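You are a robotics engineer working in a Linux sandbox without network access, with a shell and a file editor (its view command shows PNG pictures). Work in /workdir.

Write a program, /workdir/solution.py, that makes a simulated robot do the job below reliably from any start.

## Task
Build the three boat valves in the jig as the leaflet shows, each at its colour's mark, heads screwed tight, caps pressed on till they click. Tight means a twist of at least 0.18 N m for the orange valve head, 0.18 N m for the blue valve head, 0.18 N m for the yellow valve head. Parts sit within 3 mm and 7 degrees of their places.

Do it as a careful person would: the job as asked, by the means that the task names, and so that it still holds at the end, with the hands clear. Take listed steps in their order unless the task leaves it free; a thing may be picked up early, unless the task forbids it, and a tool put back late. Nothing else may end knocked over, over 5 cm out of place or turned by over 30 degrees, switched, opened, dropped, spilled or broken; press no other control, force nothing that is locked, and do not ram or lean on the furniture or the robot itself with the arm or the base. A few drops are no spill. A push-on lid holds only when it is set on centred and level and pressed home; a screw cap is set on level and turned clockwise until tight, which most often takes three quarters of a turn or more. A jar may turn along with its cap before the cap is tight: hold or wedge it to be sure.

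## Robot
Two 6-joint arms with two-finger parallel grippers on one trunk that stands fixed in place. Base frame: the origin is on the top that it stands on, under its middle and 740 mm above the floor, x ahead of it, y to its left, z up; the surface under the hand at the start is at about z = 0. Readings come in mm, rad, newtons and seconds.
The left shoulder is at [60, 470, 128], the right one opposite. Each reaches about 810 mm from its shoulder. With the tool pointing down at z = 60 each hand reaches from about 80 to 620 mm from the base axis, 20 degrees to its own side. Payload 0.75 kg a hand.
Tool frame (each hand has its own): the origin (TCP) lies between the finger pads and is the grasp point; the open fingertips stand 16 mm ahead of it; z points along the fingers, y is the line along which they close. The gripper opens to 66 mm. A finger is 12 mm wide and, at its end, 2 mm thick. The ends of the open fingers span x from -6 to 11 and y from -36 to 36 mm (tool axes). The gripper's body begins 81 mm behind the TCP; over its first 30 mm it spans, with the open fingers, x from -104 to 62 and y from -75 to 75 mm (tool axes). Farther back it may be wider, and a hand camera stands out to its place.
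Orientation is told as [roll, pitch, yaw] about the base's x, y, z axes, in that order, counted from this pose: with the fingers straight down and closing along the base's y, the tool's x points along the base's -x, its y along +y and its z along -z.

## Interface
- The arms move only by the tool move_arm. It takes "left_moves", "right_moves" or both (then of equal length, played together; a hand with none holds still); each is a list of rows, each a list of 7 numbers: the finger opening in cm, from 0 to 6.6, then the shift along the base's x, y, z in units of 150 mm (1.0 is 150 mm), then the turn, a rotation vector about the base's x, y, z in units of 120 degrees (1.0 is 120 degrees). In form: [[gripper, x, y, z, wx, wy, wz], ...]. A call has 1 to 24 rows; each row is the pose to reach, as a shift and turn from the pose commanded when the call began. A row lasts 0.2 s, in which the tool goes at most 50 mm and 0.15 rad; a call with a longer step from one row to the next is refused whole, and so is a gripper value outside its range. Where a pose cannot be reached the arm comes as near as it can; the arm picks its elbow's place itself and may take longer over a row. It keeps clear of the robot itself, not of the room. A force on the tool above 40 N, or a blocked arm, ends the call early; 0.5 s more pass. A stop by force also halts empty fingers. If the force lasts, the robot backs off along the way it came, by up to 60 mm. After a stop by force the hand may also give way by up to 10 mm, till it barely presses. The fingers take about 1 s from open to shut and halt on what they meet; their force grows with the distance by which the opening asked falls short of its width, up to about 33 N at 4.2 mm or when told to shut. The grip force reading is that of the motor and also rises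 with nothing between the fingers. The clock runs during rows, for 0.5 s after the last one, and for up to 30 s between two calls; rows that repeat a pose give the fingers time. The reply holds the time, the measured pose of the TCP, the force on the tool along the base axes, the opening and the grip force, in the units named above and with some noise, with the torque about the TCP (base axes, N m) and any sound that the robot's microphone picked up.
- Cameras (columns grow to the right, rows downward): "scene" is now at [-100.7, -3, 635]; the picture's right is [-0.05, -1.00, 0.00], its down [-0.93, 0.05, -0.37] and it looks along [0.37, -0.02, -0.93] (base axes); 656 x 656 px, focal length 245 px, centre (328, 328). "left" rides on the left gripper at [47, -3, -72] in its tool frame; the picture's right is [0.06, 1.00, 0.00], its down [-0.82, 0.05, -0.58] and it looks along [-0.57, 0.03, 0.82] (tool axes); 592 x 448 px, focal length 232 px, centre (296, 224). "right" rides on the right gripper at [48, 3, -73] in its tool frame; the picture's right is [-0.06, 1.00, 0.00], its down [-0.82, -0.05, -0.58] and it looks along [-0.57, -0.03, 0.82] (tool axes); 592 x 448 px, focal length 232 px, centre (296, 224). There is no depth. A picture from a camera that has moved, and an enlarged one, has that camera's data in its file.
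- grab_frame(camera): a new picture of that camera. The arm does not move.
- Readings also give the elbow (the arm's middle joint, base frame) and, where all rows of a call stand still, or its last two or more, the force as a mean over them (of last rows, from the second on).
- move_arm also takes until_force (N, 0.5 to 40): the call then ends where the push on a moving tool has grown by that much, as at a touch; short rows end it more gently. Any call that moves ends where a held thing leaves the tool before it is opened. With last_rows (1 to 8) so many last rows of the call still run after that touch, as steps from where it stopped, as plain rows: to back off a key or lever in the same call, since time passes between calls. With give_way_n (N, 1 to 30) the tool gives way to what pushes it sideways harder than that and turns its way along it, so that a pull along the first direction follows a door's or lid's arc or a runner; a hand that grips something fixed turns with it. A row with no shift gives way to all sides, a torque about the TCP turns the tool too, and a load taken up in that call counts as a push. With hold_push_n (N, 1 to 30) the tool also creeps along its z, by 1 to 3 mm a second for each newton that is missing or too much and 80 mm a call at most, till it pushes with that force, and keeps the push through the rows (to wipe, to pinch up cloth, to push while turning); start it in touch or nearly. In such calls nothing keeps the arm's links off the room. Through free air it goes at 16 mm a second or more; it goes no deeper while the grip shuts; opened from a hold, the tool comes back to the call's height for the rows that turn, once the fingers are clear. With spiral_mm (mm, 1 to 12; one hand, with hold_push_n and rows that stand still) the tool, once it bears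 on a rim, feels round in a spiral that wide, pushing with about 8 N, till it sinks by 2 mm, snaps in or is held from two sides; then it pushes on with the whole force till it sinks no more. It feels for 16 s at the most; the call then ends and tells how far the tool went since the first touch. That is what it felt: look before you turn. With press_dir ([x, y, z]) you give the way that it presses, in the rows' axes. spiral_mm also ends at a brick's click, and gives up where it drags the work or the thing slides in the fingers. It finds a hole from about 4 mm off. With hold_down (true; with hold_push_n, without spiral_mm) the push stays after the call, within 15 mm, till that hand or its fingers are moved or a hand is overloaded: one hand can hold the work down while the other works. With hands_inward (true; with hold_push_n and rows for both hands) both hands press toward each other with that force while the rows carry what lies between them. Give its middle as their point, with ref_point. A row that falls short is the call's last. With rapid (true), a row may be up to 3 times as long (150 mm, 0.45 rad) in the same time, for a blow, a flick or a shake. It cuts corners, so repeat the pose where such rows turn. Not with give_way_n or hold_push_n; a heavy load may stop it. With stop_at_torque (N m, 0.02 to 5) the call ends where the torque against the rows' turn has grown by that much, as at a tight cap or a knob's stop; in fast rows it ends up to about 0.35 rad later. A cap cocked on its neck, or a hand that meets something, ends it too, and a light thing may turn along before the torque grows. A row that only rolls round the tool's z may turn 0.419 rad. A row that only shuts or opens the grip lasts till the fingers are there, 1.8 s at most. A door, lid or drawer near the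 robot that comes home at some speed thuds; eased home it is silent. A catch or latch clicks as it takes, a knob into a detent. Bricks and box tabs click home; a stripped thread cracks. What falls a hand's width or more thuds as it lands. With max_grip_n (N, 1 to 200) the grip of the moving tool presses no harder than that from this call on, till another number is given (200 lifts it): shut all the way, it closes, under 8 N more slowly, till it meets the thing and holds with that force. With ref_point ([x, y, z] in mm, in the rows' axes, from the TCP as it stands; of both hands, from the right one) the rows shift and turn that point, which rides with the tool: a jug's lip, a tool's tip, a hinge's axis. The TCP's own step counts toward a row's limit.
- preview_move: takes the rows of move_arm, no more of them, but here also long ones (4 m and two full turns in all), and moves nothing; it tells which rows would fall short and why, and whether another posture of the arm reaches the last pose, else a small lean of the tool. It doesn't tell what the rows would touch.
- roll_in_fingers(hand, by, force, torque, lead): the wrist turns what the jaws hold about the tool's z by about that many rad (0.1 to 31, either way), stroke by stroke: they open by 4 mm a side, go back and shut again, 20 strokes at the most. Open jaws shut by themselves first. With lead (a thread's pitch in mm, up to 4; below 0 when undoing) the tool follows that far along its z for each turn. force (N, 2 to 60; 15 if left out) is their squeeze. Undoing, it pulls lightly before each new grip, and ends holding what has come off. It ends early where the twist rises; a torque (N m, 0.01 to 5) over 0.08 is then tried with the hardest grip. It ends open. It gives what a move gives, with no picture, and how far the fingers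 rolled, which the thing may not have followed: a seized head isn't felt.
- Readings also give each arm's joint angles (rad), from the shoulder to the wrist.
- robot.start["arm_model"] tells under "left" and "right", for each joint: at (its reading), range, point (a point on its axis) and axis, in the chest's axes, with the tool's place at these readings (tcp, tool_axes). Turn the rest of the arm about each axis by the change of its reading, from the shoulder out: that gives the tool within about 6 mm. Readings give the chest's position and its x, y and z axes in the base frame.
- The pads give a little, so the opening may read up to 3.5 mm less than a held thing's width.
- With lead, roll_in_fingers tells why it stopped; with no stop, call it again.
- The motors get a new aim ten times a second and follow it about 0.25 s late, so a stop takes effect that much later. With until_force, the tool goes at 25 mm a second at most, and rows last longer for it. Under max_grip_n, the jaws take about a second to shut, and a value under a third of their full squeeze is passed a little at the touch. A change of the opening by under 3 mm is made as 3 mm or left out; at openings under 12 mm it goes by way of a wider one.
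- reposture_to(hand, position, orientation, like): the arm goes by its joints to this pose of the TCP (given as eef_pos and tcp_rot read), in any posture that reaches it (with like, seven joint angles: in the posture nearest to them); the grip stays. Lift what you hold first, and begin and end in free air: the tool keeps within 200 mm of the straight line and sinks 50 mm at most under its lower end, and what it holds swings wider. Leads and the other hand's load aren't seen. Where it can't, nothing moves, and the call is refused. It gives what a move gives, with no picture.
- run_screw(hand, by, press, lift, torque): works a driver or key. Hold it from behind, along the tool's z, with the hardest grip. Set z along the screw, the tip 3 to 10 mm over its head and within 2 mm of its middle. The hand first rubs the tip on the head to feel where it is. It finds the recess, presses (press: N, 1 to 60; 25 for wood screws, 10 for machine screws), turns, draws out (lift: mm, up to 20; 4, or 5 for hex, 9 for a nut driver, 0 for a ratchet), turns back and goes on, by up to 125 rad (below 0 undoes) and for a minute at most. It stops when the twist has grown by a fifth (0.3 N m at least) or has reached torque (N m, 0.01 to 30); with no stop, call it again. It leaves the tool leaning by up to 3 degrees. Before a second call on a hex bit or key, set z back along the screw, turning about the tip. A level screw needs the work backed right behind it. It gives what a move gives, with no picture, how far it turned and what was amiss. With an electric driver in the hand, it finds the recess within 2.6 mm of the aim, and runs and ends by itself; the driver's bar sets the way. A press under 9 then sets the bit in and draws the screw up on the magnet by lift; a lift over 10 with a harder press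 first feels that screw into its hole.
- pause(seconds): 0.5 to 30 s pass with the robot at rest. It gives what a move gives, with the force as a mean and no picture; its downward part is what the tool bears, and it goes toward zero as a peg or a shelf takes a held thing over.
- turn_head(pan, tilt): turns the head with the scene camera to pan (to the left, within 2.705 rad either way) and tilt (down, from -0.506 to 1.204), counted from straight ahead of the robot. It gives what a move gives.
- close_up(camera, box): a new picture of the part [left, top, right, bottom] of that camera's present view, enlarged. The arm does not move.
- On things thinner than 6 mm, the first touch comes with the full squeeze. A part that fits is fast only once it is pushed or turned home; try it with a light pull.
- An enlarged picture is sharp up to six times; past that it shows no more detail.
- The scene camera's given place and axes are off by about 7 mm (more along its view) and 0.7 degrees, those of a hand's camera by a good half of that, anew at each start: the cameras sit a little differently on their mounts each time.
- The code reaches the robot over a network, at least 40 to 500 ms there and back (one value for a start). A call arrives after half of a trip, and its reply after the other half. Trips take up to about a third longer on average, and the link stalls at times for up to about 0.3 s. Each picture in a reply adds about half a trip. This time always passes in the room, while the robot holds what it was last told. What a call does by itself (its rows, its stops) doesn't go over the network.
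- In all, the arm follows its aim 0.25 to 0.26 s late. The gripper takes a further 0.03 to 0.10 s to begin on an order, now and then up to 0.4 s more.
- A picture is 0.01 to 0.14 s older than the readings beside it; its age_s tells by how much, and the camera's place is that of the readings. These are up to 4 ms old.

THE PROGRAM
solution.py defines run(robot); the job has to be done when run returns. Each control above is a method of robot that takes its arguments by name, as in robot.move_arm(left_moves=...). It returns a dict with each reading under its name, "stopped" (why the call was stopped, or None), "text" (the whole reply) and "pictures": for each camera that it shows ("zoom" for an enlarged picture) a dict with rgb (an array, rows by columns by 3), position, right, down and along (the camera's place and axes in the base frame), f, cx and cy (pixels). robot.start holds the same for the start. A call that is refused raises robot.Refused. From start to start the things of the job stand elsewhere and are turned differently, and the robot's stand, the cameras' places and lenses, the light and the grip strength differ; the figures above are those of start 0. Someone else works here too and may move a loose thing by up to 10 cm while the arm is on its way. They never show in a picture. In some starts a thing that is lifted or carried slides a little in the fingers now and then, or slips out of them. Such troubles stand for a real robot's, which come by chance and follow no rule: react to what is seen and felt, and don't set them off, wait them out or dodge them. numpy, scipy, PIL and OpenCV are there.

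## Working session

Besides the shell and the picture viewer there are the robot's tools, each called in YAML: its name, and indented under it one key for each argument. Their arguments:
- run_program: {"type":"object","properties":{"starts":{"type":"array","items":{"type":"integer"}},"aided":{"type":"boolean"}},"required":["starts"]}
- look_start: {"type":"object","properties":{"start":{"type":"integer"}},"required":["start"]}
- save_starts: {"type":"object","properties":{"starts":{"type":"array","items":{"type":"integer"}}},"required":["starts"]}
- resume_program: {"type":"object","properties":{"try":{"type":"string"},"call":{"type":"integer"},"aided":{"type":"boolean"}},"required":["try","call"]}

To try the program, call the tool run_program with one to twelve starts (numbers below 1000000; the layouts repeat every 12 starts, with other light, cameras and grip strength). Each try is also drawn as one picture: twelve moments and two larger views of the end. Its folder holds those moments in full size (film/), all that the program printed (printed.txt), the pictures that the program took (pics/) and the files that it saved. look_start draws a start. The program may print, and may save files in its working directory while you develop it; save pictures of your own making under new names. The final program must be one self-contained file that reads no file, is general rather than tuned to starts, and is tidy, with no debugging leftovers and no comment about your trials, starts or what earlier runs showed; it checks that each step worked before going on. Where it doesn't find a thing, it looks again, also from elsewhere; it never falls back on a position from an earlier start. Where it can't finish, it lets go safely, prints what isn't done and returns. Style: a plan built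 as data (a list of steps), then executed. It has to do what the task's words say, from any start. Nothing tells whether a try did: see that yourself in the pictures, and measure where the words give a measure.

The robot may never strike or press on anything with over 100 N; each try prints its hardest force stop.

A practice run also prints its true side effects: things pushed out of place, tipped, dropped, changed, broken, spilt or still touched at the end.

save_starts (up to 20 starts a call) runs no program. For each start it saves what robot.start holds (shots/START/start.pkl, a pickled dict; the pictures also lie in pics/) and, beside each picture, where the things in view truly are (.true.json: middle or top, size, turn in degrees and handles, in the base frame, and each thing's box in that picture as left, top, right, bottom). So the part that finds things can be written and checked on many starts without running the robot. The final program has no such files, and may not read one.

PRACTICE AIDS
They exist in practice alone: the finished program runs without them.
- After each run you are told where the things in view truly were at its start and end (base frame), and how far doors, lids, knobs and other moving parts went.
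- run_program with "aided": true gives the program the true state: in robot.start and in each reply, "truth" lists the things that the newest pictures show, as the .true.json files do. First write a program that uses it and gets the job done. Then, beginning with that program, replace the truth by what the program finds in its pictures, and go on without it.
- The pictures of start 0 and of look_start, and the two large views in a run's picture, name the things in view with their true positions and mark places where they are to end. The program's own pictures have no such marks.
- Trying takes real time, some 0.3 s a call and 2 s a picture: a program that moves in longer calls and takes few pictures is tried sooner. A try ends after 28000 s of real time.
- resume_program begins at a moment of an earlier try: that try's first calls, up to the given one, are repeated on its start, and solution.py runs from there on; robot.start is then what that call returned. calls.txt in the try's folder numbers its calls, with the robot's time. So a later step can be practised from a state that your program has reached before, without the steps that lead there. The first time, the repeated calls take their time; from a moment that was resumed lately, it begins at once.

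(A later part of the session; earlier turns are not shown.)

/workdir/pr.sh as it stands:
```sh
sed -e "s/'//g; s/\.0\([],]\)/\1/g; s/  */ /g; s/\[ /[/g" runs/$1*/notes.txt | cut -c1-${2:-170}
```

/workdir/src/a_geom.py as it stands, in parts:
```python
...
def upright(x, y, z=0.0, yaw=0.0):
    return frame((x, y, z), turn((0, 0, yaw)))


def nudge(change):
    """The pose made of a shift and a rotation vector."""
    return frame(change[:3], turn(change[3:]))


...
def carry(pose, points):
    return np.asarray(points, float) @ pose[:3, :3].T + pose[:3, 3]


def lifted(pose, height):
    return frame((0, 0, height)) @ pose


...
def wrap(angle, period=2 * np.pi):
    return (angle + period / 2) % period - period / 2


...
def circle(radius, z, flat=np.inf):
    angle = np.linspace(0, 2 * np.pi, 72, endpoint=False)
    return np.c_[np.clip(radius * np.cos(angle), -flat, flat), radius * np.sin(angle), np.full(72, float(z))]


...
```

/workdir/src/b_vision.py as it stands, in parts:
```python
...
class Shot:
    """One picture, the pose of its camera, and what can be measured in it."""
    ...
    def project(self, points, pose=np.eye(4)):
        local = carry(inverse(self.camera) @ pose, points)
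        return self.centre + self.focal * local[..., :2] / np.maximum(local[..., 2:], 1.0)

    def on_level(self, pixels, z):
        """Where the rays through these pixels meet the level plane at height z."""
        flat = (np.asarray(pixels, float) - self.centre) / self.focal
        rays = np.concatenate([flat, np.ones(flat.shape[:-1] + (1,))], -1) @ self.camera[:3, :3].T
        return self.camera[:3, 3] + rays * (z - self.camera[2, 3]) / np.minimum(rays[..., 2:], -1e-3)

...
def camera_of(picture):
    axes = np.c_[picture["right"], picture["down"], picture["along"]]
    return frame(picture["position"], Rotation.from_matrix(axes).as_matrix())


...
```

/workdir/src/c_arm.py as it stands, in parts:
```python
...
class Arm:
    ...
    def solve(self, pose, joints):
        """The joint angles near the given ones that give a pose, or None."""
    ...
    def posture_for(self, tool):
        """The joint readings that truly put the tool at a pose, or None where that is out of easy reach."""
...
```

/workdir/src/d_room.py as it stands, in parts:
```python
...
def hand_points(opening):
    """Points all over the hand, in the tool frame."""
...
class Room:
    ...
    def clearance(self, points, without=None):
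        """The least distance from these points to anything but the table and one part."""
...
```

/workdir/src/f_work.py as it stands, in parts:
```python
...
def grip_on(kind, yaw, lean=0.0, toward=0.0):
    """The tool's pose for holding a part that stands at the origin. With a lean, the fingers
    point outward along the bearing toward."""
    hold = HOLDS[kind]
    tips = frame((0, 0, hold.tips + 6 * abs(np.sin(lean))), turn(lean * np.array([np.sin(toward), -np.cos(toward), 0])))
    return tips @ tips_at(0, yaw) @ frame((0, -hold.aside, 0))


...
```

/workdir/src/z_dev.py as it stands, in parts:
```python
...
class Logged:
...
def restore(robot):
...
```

run_program:
  starts: [4,5,6,7,8,9,10,11]
  aided: true

```text
start 4: the program ran to its end; ended at 1257 s after 762 calls; force stops 0; side effects: none; picture: runs/026_start4/film.png
truly, at the start (base frame, mm): orange valve base middle [442.0, 187.0, 17.0], turned -1.0 degrees; white poppet middle [110.0, 292.0, 13.0], turned 70.0 degrees; black seal middle [174.0, 85.0, 4.0], turned 11.0 degrees; blue valve base middle [358.0, -36.0, 17.0], turned 179.0 degrees; white poppet middle [278.0, 323.0, 13.0], turned 178.0 degrees; black seal middle [447.0, 286.0, 4.0], turned -169.0 degrees; yellow valve base middle [200.0, 486.0, 17.0], turned -115.0 degrees; white poppet middle [440.0, 83.0, 13.0], turned 108.0 degrees; black seal middle [559.0, 421.0, 4.0], turned -139.0 degrees; orange valve head middle [380.0, -122.0, 14.0], turned -73.0 degrees; orange dust cap middle [322.0, -267.0, 8.0], turned 89.0 degrees; blue valve head middle [90.0, -72.0, 14.0], turned 66.0 degrees; blue dust cap middle [482.0, -223.0, 8.0], turned 145.0 degrees; yellow valve head middle [187.0, -21.0, 14.0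], turned -11.0 degrees; yellow dust cap middle [200.0, -188.0, 8.0], turned -134.0 degrees; leaflet middle [605.0, 52.0, 133.0], turned -88.0 degrees
truly, at the end (base frame, mm): orange valve base middle [271.0, 145.0, 30.0], turned 88.0 degrees; white poppet middle [271.0, 145.0, 46.0], turned 80.0 degrees; black seal middle [271.0, 144.0, 35.0], turned 25.0 degrees; blue valve base middle [270.0, 49.0, 30.0], turned -90.0 degrees; white poppet middle [270.0, 48.0, 46.0], turned 148.0 degrees; black seal middle [115.0, 40.0, 4.0], turned -91.0 degrees; yellow valve base middle [200.0, 486.0, 17.0], turned -115.0 degrees; white poppet middle [440.0, 83.0, 13.0], turned 108.0 degrees; black seal middle [559.0, 421.0, 4.0], turned -139.0 degrees; orange valve head middle [271.0, 145.0, 53.0], turned 174.0 degrees; orange dust cap middle [84.0, -9.0, 8.0], turned 59.0 degrees; blue valve head middle [89.0, -74.0, 14.0], turned 64.0 degrees; blue dust cap middle [482.0, -223.0, 8.0], turned 145.0 degrees; yellow valve head middle [187.0, -21.0, 14.0], turned -11.0 degrees; yellow dust cap middle [200.0, -188.0, 8.0], turned -134.0 degrees
yellow base: the yellow base cannot be reached
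FAILED base yellow
blue seal: there is no room to set the black seal down
blue seal: the left hand was stopped: stopped in row 20 (left hand): the held thing left the tool; the commanded pose is now the measured one
blue seal: there is no room to set the black seal down
blue seal: there is no room to set the black seal down
blue seal: there is no room to set the black seal down
blue seal: there is no room to set the black seal down
FAILED seal blue
orange cap: there is no room to set the orange cap down
orange cap: the orange cap cannot be reached
Traceback (most recent call last):
  File "solution.py", line 1655, in run
    if not B.carry_out(step): failed.add(step.colour); print('FAILED', step.kind, step.colour); B.clear_hands()
           ~~~~~~~~~~~^^^^^^
  File "solution.py", line 1530, in carry_out
    arm = self.fetch(step.kind, step.colour)
  File "solution.py", line 1322, in fetch
    self.pick(arm, part, grip)
    ~~~~~~~~~^^^^^^^^^^^^^^^^^
  File "solution.py", line 1217, in pick
    if arm.land(tool(0), 1.8) > 2.5:
       ~~~~~~~~^^^^^^^^^^^^^^
  File "solution.py", line 740, in land
    left = self.press(goal, 5)
  File "solution.py", line 718, in press
    self.send([(self.aim + aim) / 2, aim, aim])
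    ~~~~~~~~~^^^^^^^^^^^^^^^^^^^^^^^^^^^^^^^^^^
  File "solution.py", line 650, in send
    self.take(self.robot.move_arm(**{f"{self.side}_moves": np.array(rows).tolist()}, **options))
              ~~~~~~~~~~~~~~~~~~~^^^^^^^^^^^^^^^^^^^^^^^^^^^^^^^^^^^^^^^^^^^^^^^^^^^^^^^^^^^^^^
  File "solution.py", line 1556, in call
    r = getattr(s.r, name)(**kw); DEV['n'] += 1
Refused: row 1 steps farther than a row can; nothing moved
 calls 761 real 1042

start 5: the program ran to its end; ended at 1867 s after 1339 calls; force stops 0; side effects: none; picture: runs/026_start5/film.png
truly, at the start (base frame, mm): orange valve base middle [351.0, 259.0, 17.0], turned -23.0 degrees; white poppet middle [454.0, 484.0, 13.0], turned -180.0 degrees; black seal middle [233.0, 236.0, 4.0], turned 144.0 degrees; blue valve base middle [370.0, -78.0, 17.0], turned 69.0 degrees; white poppet middle [187.0, 90.0, 13.0], turned 92.0 degrees; black seal middle [406.0, 120.0, 4.0], turned 22.0 degrees; yellow valve base middle [122.0, 6.0, 17.0], turned 98.0 degrees; white poppet middle [210.0, 168.0, 13.0], turned 119.0 degrees; black seal middle [494.0, 340.0, 4.0], turned 39.0 degrees; orange valve head middle [412.0, -170.0, 14.0], turned 41.0 degrees; orange dust cap middle [369.0, -313.0, 8.0], turned -34.0 degrees; blue valve head middle [34.0, -94.0, 14.0], turned -65.0 degrees; blue dust cap middle [487.0, -258.0, 8.0], turned -134.0 degrees; yellow valve head middle [284.0, -197.0, 14.0], turned -83.0 degrees; yellow dust cap middle [220.0, -275.0, 8.0], turned -89.0 degrees; leaflet middle [602.0, 1.0, 133.0], turned -91.0 degrees
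truly, at the end (base frame, mm): orange valve base middle [270.0, 95.0, 30.0], turned -90.0 degrees; black seal middle [270.0, 96.0, 35.0], turned 127.0 degrees; blue valve base middle [271.0, 0.0, 30.0], turned 89.0 degrees; white poppet middle [270.0, -96.0, 46.0], turned 152.0 degrees; black seal middle [269.0, -95.0, 35.0], turned 9.0 degrees; yellow valve base middle [269.0, -95.0, 30.0], turned 89.0 degrees; orange valve head middle [270.0, 95.0, 53.0], turned 81.0 degrees; orange dust cap middle [270.0, 95.0, 63.0], turned 44.0 degrees; blue valve head middle [271.0, 0.0, 53.0], turned 94.0 degrees; blue dust cap middle [271.0, 0.0, 63.0], turned 48.0 degrees; yellow valve head middle [269.0, -95.0, 53.0], turned -101.0 degrees; yellow dust cap middle [269.0, -95.0, 63.0], turned -90.0 degrees
orange seal: the black seal has slid in the fingers
blue seal: there is no room to set the black seal down
blue seal: the black seal has slid in the fingers
yellow head: the yellow head has slid in the fingers
orange cap: the right hand was stopped: stopped in row 3 (right hand): the held thing left the tool; the commanded pose is now the measured one
blue cap: the fingers missed the blue cap calls 1339 real 1877

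start 6: the program ran to its end; ended at 1679 s after 1085 calls; force stops 0; side effects: none; picture: runs/026_start6/film.png
truly, at the start (base frame, mm): orange valve base middle [162.0, -8.0, 17.0], turned 168.0 degrees; white poppet middle [93.0, 50.0, 13.0], turned -37.0 degrees; black seal middle [218.0, 313.0, 4.0], turned 16.0 degrees; blue valve base middle [363.0, 84.0, 17.0], turned -155.0 degrees; white poppet middle [444.0, 42.0, 13.0], turned -129.0 degrees; black seal middle [290.0, 469.0, 4.0], turned -115.0 degrees; yellow valve base middle [157.0, 227.0, 17.0], turned 176.0 degrees; white poppet middle [489.0, 325.0, 13.0], turned -138.0 degrees; black seal middle [429.0, 366.0, 4.0], turned -92.0 degrees; orange valve head middle [397.0, -51.0, 14.0], turned 42.0 degrees; orange dust cap middle [279.0, -303.0, 8.0], turned -80.0 degrees; blue valve head middle [77.0, -120.0, 14.0], turned -69.0 degrees; blue dust cap middle [463.0, -301.0, 8.0], turned 121.0 degrees; yellow valve head middle [216.0, -262.0, 14.0], turned -88.0 degrees; yellow dust cap middle [365.0, -341.0, 8.0], turned 101.0 degrees; leaflet middle [621.0, 26.0, 133.0], turned -93.0 degrees
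truly, at the end (base frame, mm): orange valve base middle [270.0, 95.0, 30.0], turned -91.0 degrees; black seal middle [269.0, 95.0, 35.0], turned -2.0 degrees; blue valve base middle [271.0, 0.0, 30.0], turned 90.0 degrees; black seal middle [270.0, 1.0, 35.0], turned -173.0 degrees; yellow valve base middle [270.0, -95.0, 30.0], turned 89.0 degrees; white poppet middle [270.0, 1.0, 46.0], turned -179.0 degrees; black seal middle [271.0, -96.0, 35.0], turned -124.0 degrees; orange valve head middle [270.0, 95.0, 53.0], turned 96.0 degrees; orange dust cap middle [270.0, 95.0, 63.0], turned -5.0 degrees; blue valve head middle [271.0, 0.0, 53.0], turned -78.0 degrees; blue dust cap middle [271.0, 0.0, 63.0], turned 152.0 degrees; yellow valve head middle [270.0, -95.0, 53.0], turned -79.0 degrees; yellow dust cap middle [270.0, -95.0, 63.0], turned 146.0 degrees
yellow seal: there is no room to set the black seal down
yellow seal: there is no room to set the black seal down calls 1085 real 1658

start 7: the program ran to its end; ended at 1764 s after 1204 calls; force stops 0; side effects: none; picture: runs/026_start7/film.png
truly, at the start (base frame, mm): orange valve base middle [465.0, 202.0, 17.0], turned 104.0 degrees; white poppet middle [394.0, 267.0, 13.0], turned 176.0 degrees; black seal middle [590.0, 259.0, 4.0], turned -115.0 degrees; blue valve base middle [151.0, -105.0, 17.0], turned 109.0 degrees; white poppet middle [428.0, -89.0, 13.0], turned -126.0 degrees; black seal middle [169.0, 337.0, 4.0], turned -160.0 degrees; yellow valve base middle [197.0, 187.0, 17.0], turned -59.0 degrees; white poppet middle [295.0, 113.0, 13.0], turned 125.0 degrees; black seal middle [374.0, 89.0, 4.0], turned -24.0 degrees; orange valve head middle [404.0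, -208.0, 14.0], turned -113.0 degrees; orange dust cap middle [245.0, -441.0, 8.0], turned 107.0 degrees; blue valve head middle [157.0, -220.0, 14.0], turned 117.0 degrees; blue dust cap middle [261.0, -560.0, 8.0], turned 130.0 degrees; yellow valve head middle [350.0, -335.0, 14.0], turned -7.0 degrees; yellow dust cap middle [129.0, -307.0, 8.0], turned 101.0 degrees; leaflet middle [609.0, -76.0, 133.0], turned -90.0 degrees
truly, at the end (base frame, mm): orange valve base middle [270.0, -5.0, 30.0], turned 90.0 degrees; black seal middle [590.0, 259.0, 4.0], turned -115.0 degrees; blue valve base middle [270.0, -99.0, 30.0], turned 90.0 degrees; black seal middle [269.0, -195.0, 35.0], turned -178.0 degrees; yellow valve base middle [270.0, -195.0, 30.0], turned -90.0 degrees; white poppet middle [271.0, -98.0, 46.0], turned 66.0 degrees; orange valve head middle [270.0, -5.0, 53.0], turned -77.0 degrees; orange dust cap middle [270.0, -5.0, 63.0], turned 169.0 degrees; blue valve head middle [157.0, -220.0, 14.0], turned 117.0 degrees; blue dust cap middle [261.0, -560.0, 8.0], turned 130.0 degrees; yellow valve head middle [270.0, -195.0, 53.0], turned 15.0 degrees; yellow dust cap middle [270.0, -195.0, 63.0], turned 87.0 degrees
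blue base: the blue base does not go into place
blue base: the blue base is not where it was
orange seal: there is no room to set the black seal down
orange seal: there is no room to set the black seal down
orange seal: there is no room to set the black seal down
blue seal: there is no room to set the black seal down
blue seal: there is no room to set the black seal down
blue seal: there is no room to set the black seal down
blue seal: there is no room to set the black seal down
blue seal: there is no room to set the black seal down
blue seal: there is no room to set the black seal down
FAILED seal blue calls 1204 real 1666

start 8: the program ran to its end; ended at 1627 s after 1019 calls; force stops 0; side effects: none; picture: runs/026_start8/film.png
truly, at the start (base frame, mm): orange valve base middle [381.0, 403.0, 17.0], turned 173.0 degrees; white poppet middle [296.0, 124.0, 13.0], turned -118.0 degrees; black seal middle [-43.0, 215.0, 4.0], turned -61.0 degrees; blue valve base middle [146.0, 114.0, 17.0], turned 141.0 degrees; white poppet middle [140.0, 243.0, 13.0], turned 97.0 degrees; black seal middle [225.0, 415.0, 4.0], turned 92.0 degrees; yellow valve base middle [307.0, -88.0, 17.0], turned 176.0 degrees; white poppet middle [201.0, 343.0, 13.0], turned -19.0 degrees; black seal middle [413.0, 213.0, 4.0], turned 21.0 degrees; orange valve head middle [323.0, -263.0, 14.0], turned -159.0 degrees; orange dust cap middle [193.0, -502.0, 8.0], turned -56.0 degrees; blue valve head middle [58.0, -265.0, 14.0], turned -152.0 degrees; blue dust cap middle [228.0, -321.0, 8.0], turned -101.0 degrees; yellow valve head middle [142.0, -308.0, 14.0], turned -103.0 degrees; yellow dust cap middle [190.0, -384.0, 8.0], turned -4.0 degrees; leaflet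 middle [508.0, -144.0, 133.0], turned -82.0 degrees
truly, at the end (base frame, mm): orange valve base middle [170.0, -5.0, 30.0], turned 88.0 degrees; blue valve base middle [170.0, -101.0, 30.0], turned 90.0 degrees; black seal middle [170.0, -195.0, 35.0], turned 37.0 degrees; yellow valve base middle [170.0, -195.0, 30.0], turned -91.0 degrees; white poppet middle [170.0, -195.0, 46.0], turned -36.0 degrees; orange valve head middle [170.0, -5.0, 53.0], turned -122.0 degrees; orange dust cap middle [193.0, -502.0, 8.0], turned -56.0 degrees; blue valve head middle [170.0, -101.0, 53.0], turned -174.0 degrees; blue dust cap middle [170.0, -101.0, 63.0], turned -71.0 degrees; yellow valve head middle [170.0, -195.0, 53.0], turned -110.0 degrees; yellow dust cap middle [190.0, -384.0, 8.0], turned -4.0 degrees; leaflet middle [508.0, -144.0, 133.0], turned -82.0 degrees
orange cap: the orange cap cannot be reached
orange cap: the orange cap cannot be reached
orange cap: the orange cap cannot be reached
orange cap: the orange cap cannot be reached
FAILED cap orange
yellow cap: the yellow cap cannot be reached
yellow cap: the yellow cap cannot be reached
yellow cap: the yellow cap cannot be reached
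yellow cap: the yellow cap cannot be reached
yellow cap: the yellow cap cannot be reached
yellow cap: the yellow cap cannot be reached
FAILED cap yellow calls 1019 real 1638

start 9: the program ran to its end; ended at 1807 s after 1158 calls; force stops 0; side effects: none; picture: runs/026_start9/film.png
truly, at the start (base frame, mm): orange valve base middle [273.0, 141.0, 17.0], turned -171.0 degrees; white poppet middle [364.0, 204.0, 13.0], turned -171.0 degrees; black seal middle [457.0, 443.0, 4.0], turned 38.0 degrees; blue valve base middle [365.0, -66.0, 17.0], turned 117.0 degrees; white poppet middle [375.0, 258.0, 13.0], turned -154.0 degrees; black seal middle [149.0, 8.0, 4.0], turned 58.0 degrees; yellow valve base middle [175.0, 172.0, 17.0], turned 174.0 degrees; white poppet middle [299.0, 252.0, 13.0], turned 130.0 degrees; black seal middle [411.0, 355.0, 4.0], turned -121.0 degrees; orange valve head middle [392.0, -300.0, 14.0], turned -8.0 degrees; orange dust cap middle [247.0, -364.0, 8.0], turned 71.0 degrees; blue valve head middle [183.0, -174.0, 14.0], turned 69.0 degrees; blue dust cap middle [320.0, -390.0, 8.0], turned 111.0 degrees; yellow valve head middle [388.0, -155.0, 14.0], turned 118.0 degrees; yellow dust cap middle [63.0, -209.0, 8.0], turned 72.0 degrees; leaflet middle [586.0, -137.0, 133.0], turned -98.0 degrees
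truly, at the end (base frame, mm): orange valve base middle [270.0, 45.0, 30.0], turned -91.0 degrees; white poppet middle [269.0, -52.0, 46.0], turned -68.0 degrees; black seal middle [271.0, -146.0, 35.0], turned -13.0 degrees; blue valve base middle [270.0, -51.0, 30.0], turned 90.0 degrees; black seal middle [270.0, -51.0, 35.0], turned 51.0 degrees; yellow valve base middle [270.0, -146.0, 30.0], turned 90.0 degrees; black seal middle [269.0, 45.0, 35.0], turned -172.0 degrees; orange valve head middle [270.0, 45.0, 53.0], turned 15.0 degrees; orange dust cap middle [270.0, 45.0, 63.0], turned 149.0 degrees; blue valve head middle [270.0, -51.0, 53.0], turned 123.0 degrees; blue dust cap middle [270.0, -51.0, 63.0], turned 156.0 degrees; yellow valve head middle [270.0, -146.0, 53.0], turned 111.0 degrees; yellow dust cap middle [270.0, -146.0, 63.0], turned 42.0 degrees; leaflet middle [586.0, -137.0, 133.0], turned -98.0 degrees
blue seal: there is no room to set the black seal down
blue seal: there is no room to set the black seal down calls 1158 real 1800

start 10: the program ran to its end; ended at 660 s after 510 calls; force stops 0; side effects: none; picture: runs/026_start10/film.png
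truly, at the start (base frame, mm): orange valve base middle [566.0, 274.0, 17.0], turned -59.0 degrees; white poppet middle [260.0, 398.0, 13.0], turned 147.0 degrees; black seal middle [157.0, 343.0, 4.0], turned 152.0 degrees; blue valve base middle [360.0, 9.0, 17.0], turned 117.0 degrees; white poppet middle [146.0, 6.0, 13.0], turned 65.0 degrees; black seal middle [72.0, 234.0, 4.0], turned 23.0 degrees; yellow valve base middle [282.0, 150.0, 17.0], turned 65.0 degrees; white poppet middle [199.0, 128.0, 13.0], turned 31.0 degrees; black seal middle [405.0, 480.0, 4.0], turned -105.0 degrees; orange valve head middle [390.0, -140.0, 14.0], turned -179.0 degrees; orange dust cap middle [313.0, -414.0, 8.0], turned -6.0 degrees; blue valve head middle [46.0, -229.0, 14.0], turned 133.0 degrees; blue dust cap middle [377.0, -320.0, 8.0], turned 37.0 degrees; yellow valve head middle [281.0, -245.0, 14.0], turned 105.0 degrees; yellow dust cap middle [214.0, -415.0, 8.0], turned -96.0 degrees; leaflet middle [602.0, -31.0, 133.0], turned -81.0 degrees
truly, at the end (base frame, mm): orange valve base middle [271.0, 45.0, 30.0], turned -90.0 degrees; white poppet middle [272.0, 45.0, 46.0], turned 111.0 degrees; black seal middle [271.0, 46.0, 35.0], turned 63.0 degrees; blue valve base middle [271.0, -50.0, 30.0], turned 90.0 degrees; white poppet middle [271.0, -49.0, 46.0], turned 51.0 degrees; black seal middle [271.0, -50.0, 35.0], turned 49.0 degrees; yellow valve base middle [271.0, -144.0, 30.0], turned 90.0 degrees; white poppet middle [272.0, -144.0, 46.0], turned -13.0 degrees; black seal middle [405.0, 480.0, 4.0], turned -105.0 degrees; orange valve head middle [390.0, -140.0, 14.0], turned -179.0 degrees; orange dust cap middle [313.0, -414.0, 8.0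], turned -6.0 degrees; blue valve head middle [46.0, -229.0, 14.0], turned 133.0 degrees; blue dust cap middle [377.0, -320.0, 8.0], turned 37.0 degrees; yellow valve head middle [281.0, -245.0, 14.0], turned 105.0 degrees; yellow dust cap middle [214.0, -415.0, 8.0], turned -96.0 degrees; leaflet middle [602.0, -31.0, 133.0], turned -81.0 degrees
orange poppet: the left hand was stopped: stopped in row 5 (left hand): the held thing left the tool; the commanded pose is now the measured one
Traceback (most recent call last):
  File "solution.py", line 1655, in run
    if not B.carry_out(step): failed.add(step.colour); print('FAILED', step.kind, step.colour); B.clear_hands()
           ~~~~~~~~~~~^^^^^^
  File "solution.py", line 1532, in carry_out
    step.finish(self, arm, step.colour)
    ~~~~~~~~~~~^^^^^^^^^^^^^^^^^^^^^^^^
  File "solution.py", line 1422, in seat_seal
    self.hover_empty(arm, colour, tips_at(REST["seal"] + HEIGHT["seal"], yaw), 39.0)
    ~~~~~~~~~~~~~~~~^^^^^^^^^^^^^^^^^^^^^^^^^^^^^^^^^^^^^^^^^^^^^^^^^^^^^^^^^^^^^^^^
  File "solution.py", line 1382, in hover_empty
    arm.follow([arm.posture_for(lifted(goal, 30))])
    ~~~~~~~~~~^^^^^^^^^^^^^^^^^^^^^^^^^^^^^^^^^^^^^
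  File "solution.py", line 667, in follow
    moving = np.abs(posture - last) > SMALLEST_TURN
                    ~~~~~~~~^~~~~~
TypeError: unsupported operand type(s) for -: 'NoneType' and 'float'
 calls 510 real 596

start 11: the program ran to its end; ended at 1746 s after 1214 calls; force stops 0; side effects: none; picture: runs/026_start11/film.png
truly, at the start (base frame, mm): orange valve base middle [127.0, 47.0, 17.0], turned -125.0 degrees; white poppet middle [421.0, 204.0, 13.0], turned -28.0 degrees; black seal middle [442.0, 363.0, 4.0], turned 101.0 degrees; blue valve base middle [358.0, 120.0, 17.0], turned 101.0 degrees; white poppet middle [302.0, 227.0, 13.0], turned -67.0 degrees; black seal middle [587.0, 336.0, 4.0], turned 11.0 degrees; yellow valve base middle [155.0, 155.0, 17.0], turned 85.0 degrees; white poppet middle [443.0, 436.0, 13.0], turned 69.0 degrees; black seal middle [182.0, 378.0, 4.0], turned -120.0 degrees; orange valve head middle [367.0, -102.0, 14.0], turned -158.0 degrees; orange dust cap middle [289.0, -195.0, 8.0], turned 70.0 degrees; blue valve head middle [106.0, -271.0, 14.0], turned -114.0 degrees; blue dust cap middle [427.0, -237.0, 8.0], turned -61.0 degrees; yellow valve head middle [208.0, -178.0, 14.0], turned -114.0 degrees; yellow dust cap middle [226.0, -338.0, 8.0], turned 134.0 degrees; leaflet middle [629.0, 53.0, 133.0], turned -91.0 degrees
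truly, at the end (base frame, mm): orange valve base middle [270.0, 95.0, 30.0], turned -92.0 degrees; white poppet middle [270.0, -1.0, 46.0], turned -61.0 degrees; black seal middle [269.0, -1.0, 35.0], turned 47.0 degrees; blue valve base middle [269.0, -1.0, 30.0], turned 90.0 degrees; black seal middle [269.0, -96.0, 35.0], turned 137.0 degrees; yellow valve base middle [269.0, -96.0, 30.0], turned 90.0 degrees; black seal middle [270.0, 95.0, 35.0], turned 133.0 degrees; orange valve head middle [270.0, 95.0, 53.0], turned -83.0 degrees; orange dust cap middle [270.0, 95.0, 63.0], turned 115.0 degrees; blue valve head middle [269.0, -1.0, 53.0], turned -133.0 degrees; blue dust cap middle [269.0, -1.0, 63.0], turned -33.0 degrees; yellow valve head middle [269.0, -96.0, 53.0], turned -122.0 degrees; yellow dust cap middle [269.0, -96.0, 63.0], turned 157.0 degrees
yellow base: the yellow base does not go into place
yellow base: the yellow base does not go into place
blue seal: the left hand was stopped: stopped in row 8 (left hand): the held thing left the tool; the commanded pose is now the measured one
orange head: the right hand was stopped: stopped in row 3 (right hand): the held thing left the tool; the commanded pose is now the measured one calls 1214 real 1772
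```

```bash
cd /workdir && cat > ev.sh <<'EOF'
# usage: ev.sh run pattern before after [width]
sh pr.sh $1 ${5:-200} | grep -v "#.* jig\|jig off\|base off" | grep -B$3 -A$4 "$2"
EOF
sh ev.sh 026_start4 "^blue seal\|^orange cap" 7 0 230 | head -90
```

```text
[332] #63 0.76 black seal sup 0.99 n 93 [452.38 280.9 -0.22] yaw -0.0 tilt 2.0 TRUE [447, 286, 4] yaw -169.0 tilt 0 err [5.43 -5.23 -0.22]
[334] #64 0.77 black seal sup 0.88 n 101 [452.27 280.93 0.23] yaw -0.0 tilt 1.8 TRUE [447, 286, 4] yaw -169.0 tilt 0 err [5.34 -5.17 0.23]
[339] press 4.6/0/-0/0.1 2.3/0/0/0.3 0.4/0/-1/0.5 -0.5/0/-1/0.5
[340] gripped 5.2 17.9
[341] #65 held black seal sup 0.82 n 83 [450.75 279.48 0.02] yaw -0.1 tilt 0.3 TRUE [445, 285, 4] yaw -171.0 tilt 0 err [5.76 -5.54 0.02]
[341] held change [-0.55 -0.49 0. 0.09 0.26 0. ] 5.2
[341] tips [-20.45 -1.57 2.49]
blue seal: there is no room to set the black seal down
[344] travel left 19 3
[345] STOPPED stopped in row 20 (left hand): the held thing left the tool; the commanded pose is now the measured one
[345] TEXT [stopped in row 20 (left hand): the held thing left the tool; the commanded pose is now the measured one]
blue seal: the left hand was stopped: stopped in row 20 (left hand): the held thing left the tool; the commanded pose is now the measured one
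--
[353] #66 0.76 black seal sup 1.00 n 94 [165.98 68.33 0.36] yaw -0.0 tilt 1.9 TRUE [161, 74, 4] yaw -90.0 tilt 0 err [5.07 -5.77 0.36]
[355] #67 0.83 black seal sup 0.96 n 96 [165.99 68.5 0.51] yaw -0.0 tilt 1.8 TRUE [161, 74, 4] yaw -90.0 tilt 0 err [5.07 -5.6 0.51]
[361] press 4.8/0/0/1.0 2.2/0/-0/0.9 1.1/0/-0/0.8 0.5/0/-0/1.4 0.2/0/-2/0.8
[362] gripped 5.2 14.8
[363] #68 held black seal sup 0.83 n 84 [164.81 66.43 0.57] yaw 0.0 tilt 0.3 TRUE [160, 72, 4] yaw -93.0 tilt 0 err [4.82 -5.59 0.57]
[363] held change [-1.06 -0.43 -0.51 0.1 0.25 -0. ] 5.2
[363] tips [-19.94 -5.07 3.91]
blue seal: there is no room to set the black seal down
--
[389] #69 0.76 black seal sup 0.98 n 110 [119.77 33.69 1.08] yaw -0.0 tilt 2.4 TRUE [115, 39, 4] yaw -93.0 tilt 0 err [4.94 -5.31 1.08]
[391] #70 0.74 black seal sup 0.91 n 103 [120.06 34. 0.4 ] yaw -0.0 tilt 1.4 TRUE [115, 39, 4] yaw -93.0 tilt 0 err [5.05 -4.91 0.4 ]
[395] press 3.4/0/-0/1.9 0.5/0/-2/1.1 -0.2/0/-2/0.6
[396] gripped 5.2 19.7
[397] #71 held black seal sup 0.77 n 84 [119.71 32.39 0.27] yaw -0.0 tilt 0.2 TRUE [115, 37, 4] yaw -94.0 tilt 0 err [4.71 -4.6 0.27]
[397] held change [-0.3 -0.31 -0.23 0.13 -0.15 0. ] 5.2
[397] tips [-7.92 -19.13 3.08]
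blue seal: there is no room to set the black seal down
--
[421] #72 0.76 black seal sup 0.98 n 108 [119.38 34.59 0.89] yaw 0.0 tilt 2.6 TRUE [115, 40, 4] yaw -91.0 tilt 0 err [4.56 -5.4 0.89]
[423] #73 0.73 black seal sup 0.92 n 106 [119.65 34.57 0.36] yaw 0.0 tilt 1.3 TRUE [115, 40, 4] yaw -91.0 tilt 0 err [4.64 -5.34 0.36]
[427] press 1.0/0/-1/2.2 1.0/0/-0/1.6 -1.0/0/0/0.6
[428] gripped 5.2 14.9
[429] #74 held black seal sup 0.81 n 83 [120.15 34.68 0.33] yaw -0.0 tilt 0.2 TRUE [115, 40, 4] yaw -91.0 tilt 0 err [5.15 -5.31 0.33]
[429] held change [-0.4 -0.22 -0.26 0.14 -0.12 0. ] 5.2
[429] tips [-7.55 -19.37 2.54]
blue seal: there is no room to set the black seal down
--
[451] #75 0.74 black seal sup 1.00 n 108 [119.88 34.29 0.7 ] yaw 0.0 tilt 2.4 TRUE [115, 39, 4] yaw -91.0 tilt 0 err [5.05 -4.71 0.69]
[453] #76 0.74 black seal sup 0.95 n 103 [119.95 34.13 0.12] yaw 0.0 tilt 1.5 TRUE [115, 39, 4] yaw -91.0 tilt 0 err [4.95 -4.76 0.12]
[459] press 4.1/0/-0/1.2 2.8/0/-0/1.1 1.2/0/0/0.6 0.8/0/1/1.0 -0.4/0/1/0.7
[460] gripped 5.2 18.0
[461] #77 held black seal sup 0.74 n 84 [119.94 32.8 0.48] yaw 0.0 tilt 0.3 TRUE [115, 38, 4] yaw -92.0 tilt 0 err [4.96 -5.18 0.48]
[461] held change [-0.65 -0.27 -0.2 0.23 0. -0. ] 5.2
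[461] tips [-7.69 -19.27 3.13]
blue seal: there is no room to set the black seal down
--
[598] #99 0.96 orange cap sup 1.00 n 51 [323.06 -272.05 -0.54] yaw 0.0 tilt 0.6 TRUE [322, -267, 8] yaw 89.0 tilt 0 err [0.98 -5.06 -0.54]
[600] #100 0.94 orange cap sup 1.00 n 68 [323.2 -272.08 -0.41] yaw 0.0 tilt 0.1 TRUE [322, -267, 8] yaw 89.0 tilt 0 err [1.19 -5.09 -0.41]
[605] press 3.5/0/1/0.5 1.4/0/1/1.0 1.0/0/0/0.7 -0.7/0/-1/0.6
[606] gripped 34.6 2.5
[607] #101 held orange cap sup 1.00 n 62 [322.81 -271.3 -0.34] yaw 0.1 tilt 0.1 TRUE [322, -267, 8] yaw 89.0 tilt 0 err [0.82 -4.31 -0.34]
[607] held change [0.1 -0.2 0.61 -0.01 0.06 0. ] 34.6
[607] tips [-0.45 -0.08 3.96]
orange cap: there is no room to set the orange cap down
--
[636] press 2.5/0/-1/2.6 1.2/0/-1/1.0 0.7/0/-1/0.5 0.8/0/-0/1.3 0.6/0/-1/1.6 0.3/0/0/0.8
[637] gripped 34.6 3.3
[638] #104 held orange cap sup 0.94 n 64 [63.61 -159. -0.81] yaw 0.1 tilt 0.0 TRUE [59, -159, 8] yaw 149.0 tilt 0 err [4.6 -0. -0.81]
[638] held change [-0.02 -0.21 1.1 0.04 0.09 -0. ] 34.6
[638] tips [-0.19 1.15 5.24]
[640] travel right 8 3
[649] press 12.0/0/-0/0.6 9.8/0/0/0.6 7.9/0/0/0.4 5.3/0/-0/0.3 3.1/0/10/0.5
orange cap: the orange cap cannot be reached
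```

```bash
cd /workdir && cat > ck.py <<'EOF'
import glob, base64, builtins, os
exec(''.join(open(f).read() for f in sorted(glob.glob('src/[a-f]_*.py')) + ['src/z_dev.py']))
print = builtins.print
def note(*a): pass
class Fake:
    start = {}; Refused = KeyError
def load(run, n):
    global CK
    CK = base64.b64encode(open('runs/%s/ck_%d.pkl' % (run, n), 'rb').read())
    return restore(Logged(Fake()))
def cks(run): return sorted(int(f.split('_')[-1][:-4]) for f in glob.glob('runs/%s/ck_*.pkl' % run))
EOF
cat > t1.py <<'EOF'
from ck import *
B = load('026_start4', cks('026_start4')[2]); print(cks('026_start4'))
arm = B.arms[0]; print(arm.shoulder, arm.limits, arm.zero)
for r in range(100, 260, 10):
    place = upright(*(arm.shoulder + (r, 10)))
    out = []
    for h in (0, 30, 60):
        t = lifted(place @ grip_on('base', 0), h)
        j = arm.solve(t, arm.zero + (-.8, 0, 0.5, 0, 0, -0.8)); out.append((arm.posture_for(t) is not None, None if j is None else np.round(wrap(j - arm.offsets)[[1, 2, 4]], 2).tolist()))
    print(r, out, [round(B.room.clearance(carry(place @ grip_on('base', y), hand_points(52)), None)) for y in (0, 1.57, 3.14)])
EOF
python3 t1.py
```

```text
[43, 78, 151, 157, 160, 163, 166, 169, 205, 238, 329, 342, 345, 364, 398, 430, 478, 595, 609, 651]
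[ 60.2 469.9] [[-3.05  3.05]
 [-1.82  1.22]
 [ 0.03  3.11]
 [-3.05  3.05]
 [-1.83  2.2 ]
 [-3.05  3.05]] [0.86 0.   1.28 0.   1.87 0.85]
100 [(True, [-0.72, 2.83, 1.07]), (True, [-0.8, 2.75, 1.23]), (True, [-0.85, 2.67, 1.37])] [-51, -60, -71]
110 [(True, [-0.66, 2.81, 1.03]), (True, [-0.75, 2.73, 1.2]), (True, [-0.8, 2.65, 1.34])] [-41, -50, -71]
120 [(True, [-0.61, 2.78, 1.01]), (True, [-0.7, 2.71, 1.17]), (True, [-0.76, 2.63, 1.31])] [-31, -40, -68]
130 [(True, [-0.56, 2.76, 0.98]), (True, [-0.65, 2.69, 1.14]), (True, [-0.71, 2.61, 1.28])] [-21, -30, -60]
140 [(True, [-0.51, 2.73, 0.96]), (True, [-0.6, 2.66, 1.12]), (True, [-0.66, 2.58, 1.26])] [-12, -20, -50]
150 [(True, [-0.47, 2.7, 0.95]), (True, [-0.56, 2.64, 1.1]), (True, [-0.62, 2.56, 1.24])] [-2, -10, -41]
160 [(True, [-0.43, 2.67, 0.93]), (True, [-0.51, 2.61, 1.08]), (True, [-0.58, 2.54, 1.22])] [6, -5, -31]
170 [(True, [-0.39, 2.64, 0.92]), (True, [-0.47, 2.58, 1.07]), (True, [-0.53, 2.51, 1.2])] [10, -12, -21]
180 [(True, [-0.35, 2.61, 0.91]), (True, [-0.43, 2.55, 1.06]), (True, [-0.49, 2.48, 1.19])] [16, -11, -11]
190 [(True, [-0.31, 2.58, 0.9]), (True, [-0.39, 2.53, 1.05]), (True, [-0.45, 2.46, 1.18])] [16, -3, -1]
200 [(True, [-0.27, 2.55, 0.9]), (True, [-0.35, 2.5, 1.04]), (True, [-0.42, 2.43, 1.17])] [22, 4, 9]
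210 [(True, [-0.24, 2.52, 0.9]), (True, [-0.32, 2.47, 1.03]), (True, [-0.38, 2.4, 1.16])] [30, 11, 19]
220 [(True, [-0.21, 2.49, 0.9]), (True, [-0.28, 2.43, 1.03]), (True, [-0.34, 2.37, 1.15])] [38, 16, 29]
230 [(True, [-0.17, 2.46, 0.9]), (True, [-0.25, 2.4, 1.02]), (True, [-0.31, 2.34, 1.14])] [46, 21, 39]
240 [(True, [-0.14, 2.42, 0.9]), (True, [-0.21, 2.37, 1.02]), (True, [-0.27, 2.31, 1.14])] [53, 29, 49]
250 [(True, [-0.11, 2.39, 0.9]), (True, [-0.18, 2.34, 1.02]), (True, [-0.24, 2.28, 1.14])] [60, 36, 58]
```

```bash
cd /workdir && python3 crop.py 2 runs/026_start4/pics/000_scene.png runs/026_start8/pics/000_scene.png 2>&1 | tail -1; ls runs/026_start4/pics | head -8; cat crop.py
```

```text
000_left.json
000_left.png
000_right.json
000_right.png
000_scene.json
000_scene.png
005_scene.json
005_scene.png
import sys, glob, numpy as np
from PIL import Image, ImageDraw
# crop.py cols files... : brightened centre crops
cols=int(sys.argv[1]); ims=[]
for f in sys.argv[2:]:
    im=Image.open(f).convert('RGB').crop((146,20,446,300)).resize((450,420),Image.LANCZOS)
    im=Image.fromarray((255*(np.array(im)/255)**0.7).astype(np.uint8)); ImageDraw.Draw(im).text((3,3),f.split('/')[-1],fill=(255,0,255)); ims.append(np.array(im))
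while len(ims)%cols: ims.append(ims[0]*0)
Image.fromarray(np.vstack([np.hstack(ims[i:i+cols]) for i in range(0,len(ims),cols)])).save('/workdir/pics/m.png')
```

```bash
cd /workdir && cat > t2.py <<'EOF'
from ck import *
import json
ims = []
for run, side, k in (('026_start4', 0, 0), ('026_start8', 1, 2)):
    B = load(run, cks(run)[0]); files = sorted(glob.glob('runs/%s/pics/*zoom.png' % run))
    f = [f for f in files if int(os.path.basename(f)[:3]) > 38][k]; meta = json.load(open(f[:-4] + '.json')); print(f, meta.keys())
    pic = dict(meta, rgb=np.array(Image.open(f).convert('RGB')))
    s = Shot(pic, lambda: camera_of(pic) @ nudge(B.calibration.scene_error))
    im = (255 * (pic['rgb'] / 255) ** 0.55).astype(np.uint8).copy()
    for r, z, c in ((125, 0, (255, 0, 0)), (125, 25, (255, 0, 0)), (85, 25, (0, 255, 255)), (85, 190, (0, 255, 255)), (100, 0, (255, 255, 0))):
        for p in s.project(circle(r, z) + (*B.arms[side].shoulder, 0)): cv2.circle(im, tuple(int(v) for v in p), 1, c, -1)
    ims.append(im)
Image.fromarray(np.hstack(ims)).save('pics/m.png')
EOF
python3 t2.py
```

```text
runs/026_start4/pics/054_zoom.png dict_keys(['position', 'right', 'down', 'along', 'f', 'cx', 'cy', 'age_s'])
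runs/026_start8/pics/055_zoom.png dict_keys(['position', 'right', 'down', 'along', 'f', 'cx', 'cy', 'age_s'])
```

View /workdir/pics/m.png

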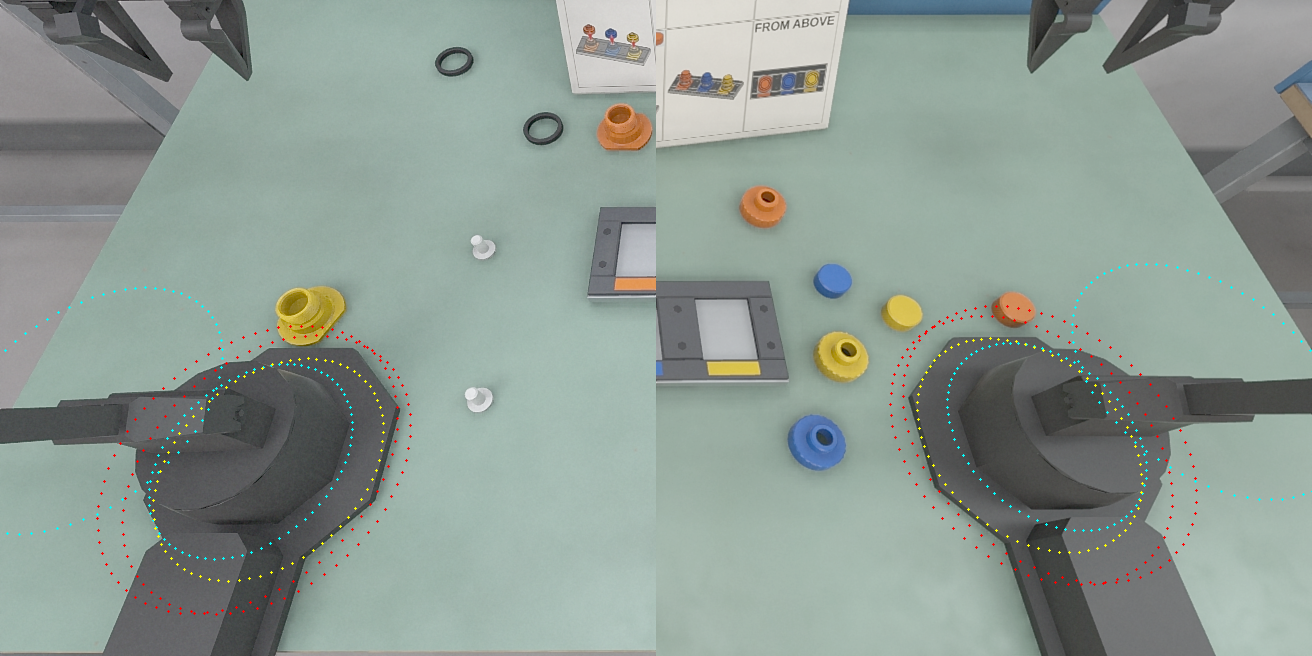

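```bash
cd /workdir && cat >> t2.py <<'EOF'
    
EOF
cat > t3.py <<'EOF'
from ck import *
import json
B = load('026_start4', 43); f = 'runs/026_start4/pics/054_zoom.png'
pic = dict(json.load(open(f[:-4] + '.json')), rgb=np.array(Image.open(f).convert('RGB')))
s = Shot(pic, lambda: camera_of(pic) @ nudge(B.calibration.scene_error)); sh = np.r_[B.arms[0].shoulder, 0]
for z in (0, 10, 20):
    P = s.on_level([(270,348), (358,348), (394,408), (373,500), (301,557), (399,409), (378,502)], z) - sh; print(z, P[:, :2].round().tolist(), np.hypot(*P[:, :2].T).round())
im = (255 * (pic['rgb'] / 255) ** 0.45).astype(np.uint8)[280:600, 80:440]; im = cv2.resize(im, None, fx=3, fy=3, interpolation=cv2.INTER_CUBIC)
for r, z, c in ((68, 12, (255, 0, 0)), (68, 80, (0, 255, 255)), (45, 150, (255, 255, 0))):
    for p in s.project(circle(r, z) + sh): cv2.circle(im, tuple(int(v) for v in (p - (80, 280)) * 3), 1, c, -1)
Image.fromarray(im).save('pics/m.png')
EOF
python3 t3.py
```

```text
0 [[112.0, 43.0], [111.0, -46.0], [49.0, -100.0], [-35.0, -104.0], [-82.0, -55.0], [48.0, -105.0], [-37.0, -109.0]] [120. 121. 112. 110.  99. 116. 115.]
10 [[108.0, 35.0], [107.0, -53.0], [46.0, -106.0], [-37.0, -110.0], [-83.0, -62.0], [45.0, -111.0], [-38.0, -115.0]] [113. 120. 116. 116. 103. 120. 121.]
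20 [[104.0, 27.0], [103.0, -60.0], [43.0, -112.0], [-38.0, -116.0], [-83.0, -68.0], [42.0, -117.0], [-40.0, -121.0]] [107. 119. 120. 122. 108. 124. 127.]
```

View /workdir/pics/m.png

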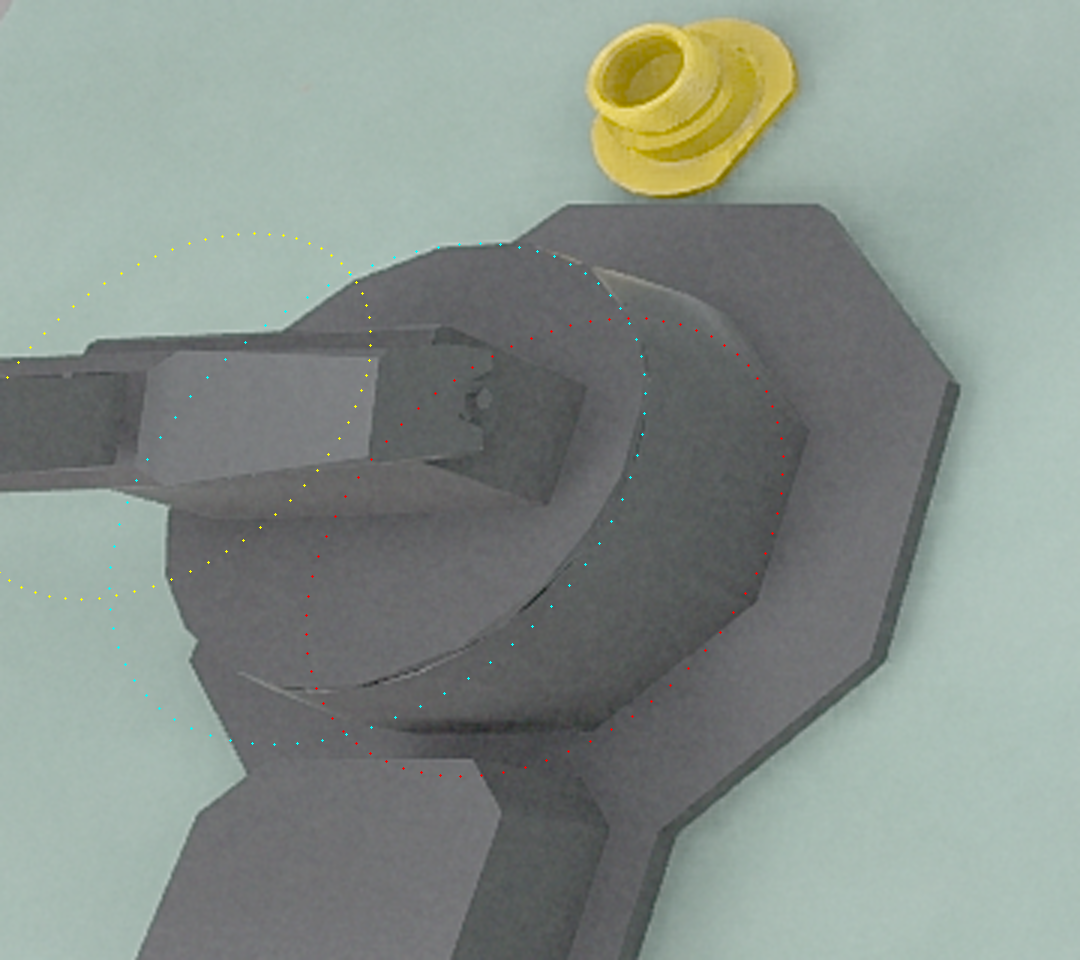

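```bash
cd /workdir && sh pr.sh 026_start4 250 | grep -v "#.* jig\|jig off\|base off" | awk '/orange cap cannot be reached/{f=1} f' | cut -c1-250 | head -24; echo ------; sh ev.sh 026_start7 "^blue base" 9 0 250;  echo ------; sh ev.sh 026_start11 "^yellow base" 7 0 330
```

```text
orange cap: the orange cap cannot be reached
[653] travel right 41 1
[658] survey [(yellow base, [206, 480], 0.94), (yellow head, [193, -25], 0.94), (white poppet, [446, 78], 0.91), (yellow cap, [204, -191], 0.91), (blue cap, [486, -229], 0.91), (blue head, [95, -75], 0.89), (orange cap, [91, -12], 0.88), (black seal,
[658] travel right 14 1
[661] #105 0.85 orange cap sup 0.92 n 65 [91.94 -8.09 -1.75] yaw 0.0 tilt 0.6 TRUE [84, -9, 8] yaw 59.0 tilt 0 err [7.85 0.89 -1.75]
[663] #106 0.90 orange cap sup 0.87 n 68 [91.77 -8.1 -1.75] yaw 0.0 tilt 1.0 TRUE [84, -9, 8] yaw 59.0 tilt 0 err [7.63 0.88 -1.75]
[724] press 36.2/0/-1/2.4 36.3/0/0/0.7 35.2/0/0/1.3 35.3/0/0/1.3 35.3/0/-1/1.3 35.3/0/-1/1.4 35.4/0/0/1.5 34.9/0/-1/1.2 34.7/0/-1/1.1 34.5/0/-0/1.0 34.4/0/-1/0.6 34.1/0/-1/0.4 33.5/0/-0/0.3 33.1/0/-1/0.6 32.8/0/-1/0.4 32.5/0/-1/0.7 32.3/0/-1/0.8 32.4
Traceback (most recent call last):
 File "solution.py", line 1655, in run
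 if not B.carry_out(step): failed.add(step.colour); print(FAILED, step.kind, step.colour); B.clear_hands()
 ~~~~~~~~~~~^^^^^^
 File "solution.py", line 1530, in carry_out
 arm = self.fetch(step.kind, step.colour)
 File "solution.py", line 1322, in fetch
 self.pick(arm, part, grip)
 ~~~~~~~~~^^^^^^^^^^^^^^^^^
 File "solution.py", line 1217, in pick
 if arm.land(tool(0), 1.8) > 2.5:
 ~~~~~~~~^^^^^^^^^^^^^^
 File "solution.py", line 740, in land
 left = self.press(goal, 5)
 File "solution.py", line 718, in press
 self.send([(self.aim + aim) / 2, aim, aim])
 ~~~~~~~~~^^^^^^^^^^^^^^^^^^^^^^^^^^^^^^^^^^
------
[115] #25 held blue base sup 0.67 n 225 [154.38 -103.33 -0.11] yaw 108.8 tilt 0.4 TRUE [152, -105, 17] yaw 109.0 tilt 0 err [2.46 1.57 -0.11]
[115] held change [1.06 0. 0.91 -0.2 -0.13 -0.02] 34.0
[115] tips [1.75 -1.06 22.43]
[116] travel right 20 1
[119] #26 held blue base sup 0.59 n 224 [273.46 -98.14 38.01] yaw 89.8 tilt 0.6 TRUE [270, -99, 55] yaw 90.0 tilt 0 err [3.35 0.71 0.01]
[119] held change [0.06 -0.02 -0.13 0.03 -0.17 -0.06] 33.7
[122] press 1.5/0/-3/2.2 0.4/0/-1/0.3
[126] press 9.4/0/-1/1.2 6.7/0/-2/0.9 5.5/1/6/1.0 5.3/4/8/0.9
[127] set blue base 5.276612032866211
blue base: the blue base does not go into place
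[129] travel right 19 3
[137] press 9.6/0/-0/0.8 7.3/0/-1/0.9 4.8/0/-1/0.5 3.8/0/-1/1.2 3.4/2/5/1.1
[140] travel right 32 1
[144] survey [(blue base, [136, -25], 0.95), (blue head, [161, -220], 0.95), (yellow base, [202, 186], 0.95), (yellow head, [353, -335], 0.94), (orange head, [407, -209], 0.93), (yellow cap, [132, -307], 0.93), (white poppet, [432, -90], 0.91), (whit
[144] travel right 47 1
[147] #28 0.00 blue base sup 0.00 n 216 [147.26 -42.72 0. ] yaw 120.0 tilt 0.0 TRUE [88, -100, 17] yaw 128.0 tilt 0 err [59.26 57.28 0. ]
blue base: the blue base is not where it was
------
[146] tips [-0.72 0.17 20.53]
[147] travel right 20 3
[150] #36 held yellow base sup 0.72 n 211 [266.98 -96.47 35.58] yaw 91.9 tilt 0.2 TRUE [269, -96, 53] yaw 92.0 tilt 0 err [-2.02 -0.52 -0.42]
[150] held change [0.03 -0.02 -0.19 0.09 -0.23 -2.01] 33.8
[155] press 4.1/0/0/0.2 3.3/0/-0/0.3 1.9/0/0/0.3 0.0/0/1/0.3
[160] press 8.3/0/-0/0.2 7.2/0/1/0.7 6.4/2/4/0.5 6.1/4/5/0.6 5.4/6/7/0.3
[161] set yellow base 5.357934220684207
yellow base: the yellow base does not go into place
--
[190] travel right 19 1
[193] #41 held yellow base sup 0.79 n 206 [266.27 -97.55 37.86] yaw 89.9 tilt 0.3 TRUE [268, -97, 56] yaw 91.0 tilt 0 err [-1.8 -0.49 -1.14]
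[193] held change [0.09 -0.05 -0.11 0.18 0.07 -0.05] 33.8
[198] press 2.5/0/-1/1.0 1.1/0/-1/0.9 0.6/0/-0/0.9 -0.1/0/0/1.4
[205] press 4.0/0/-2/0.9 3.8/0/-0/0.7 2.6/0/-1/1.1 1.8/0/0/1.4 -0.2/0/-1/0.4
[211] press 7.6/0/2/0.8 7.5/3/3/0.8 7.4/5/3/0.8 6.6/7/6/0.9 4.9/7/7/0.8 3.9/9/8/0.7
[212] set yellow base 3.8939257963655294
yellow base: the yellow base does not go into place
```

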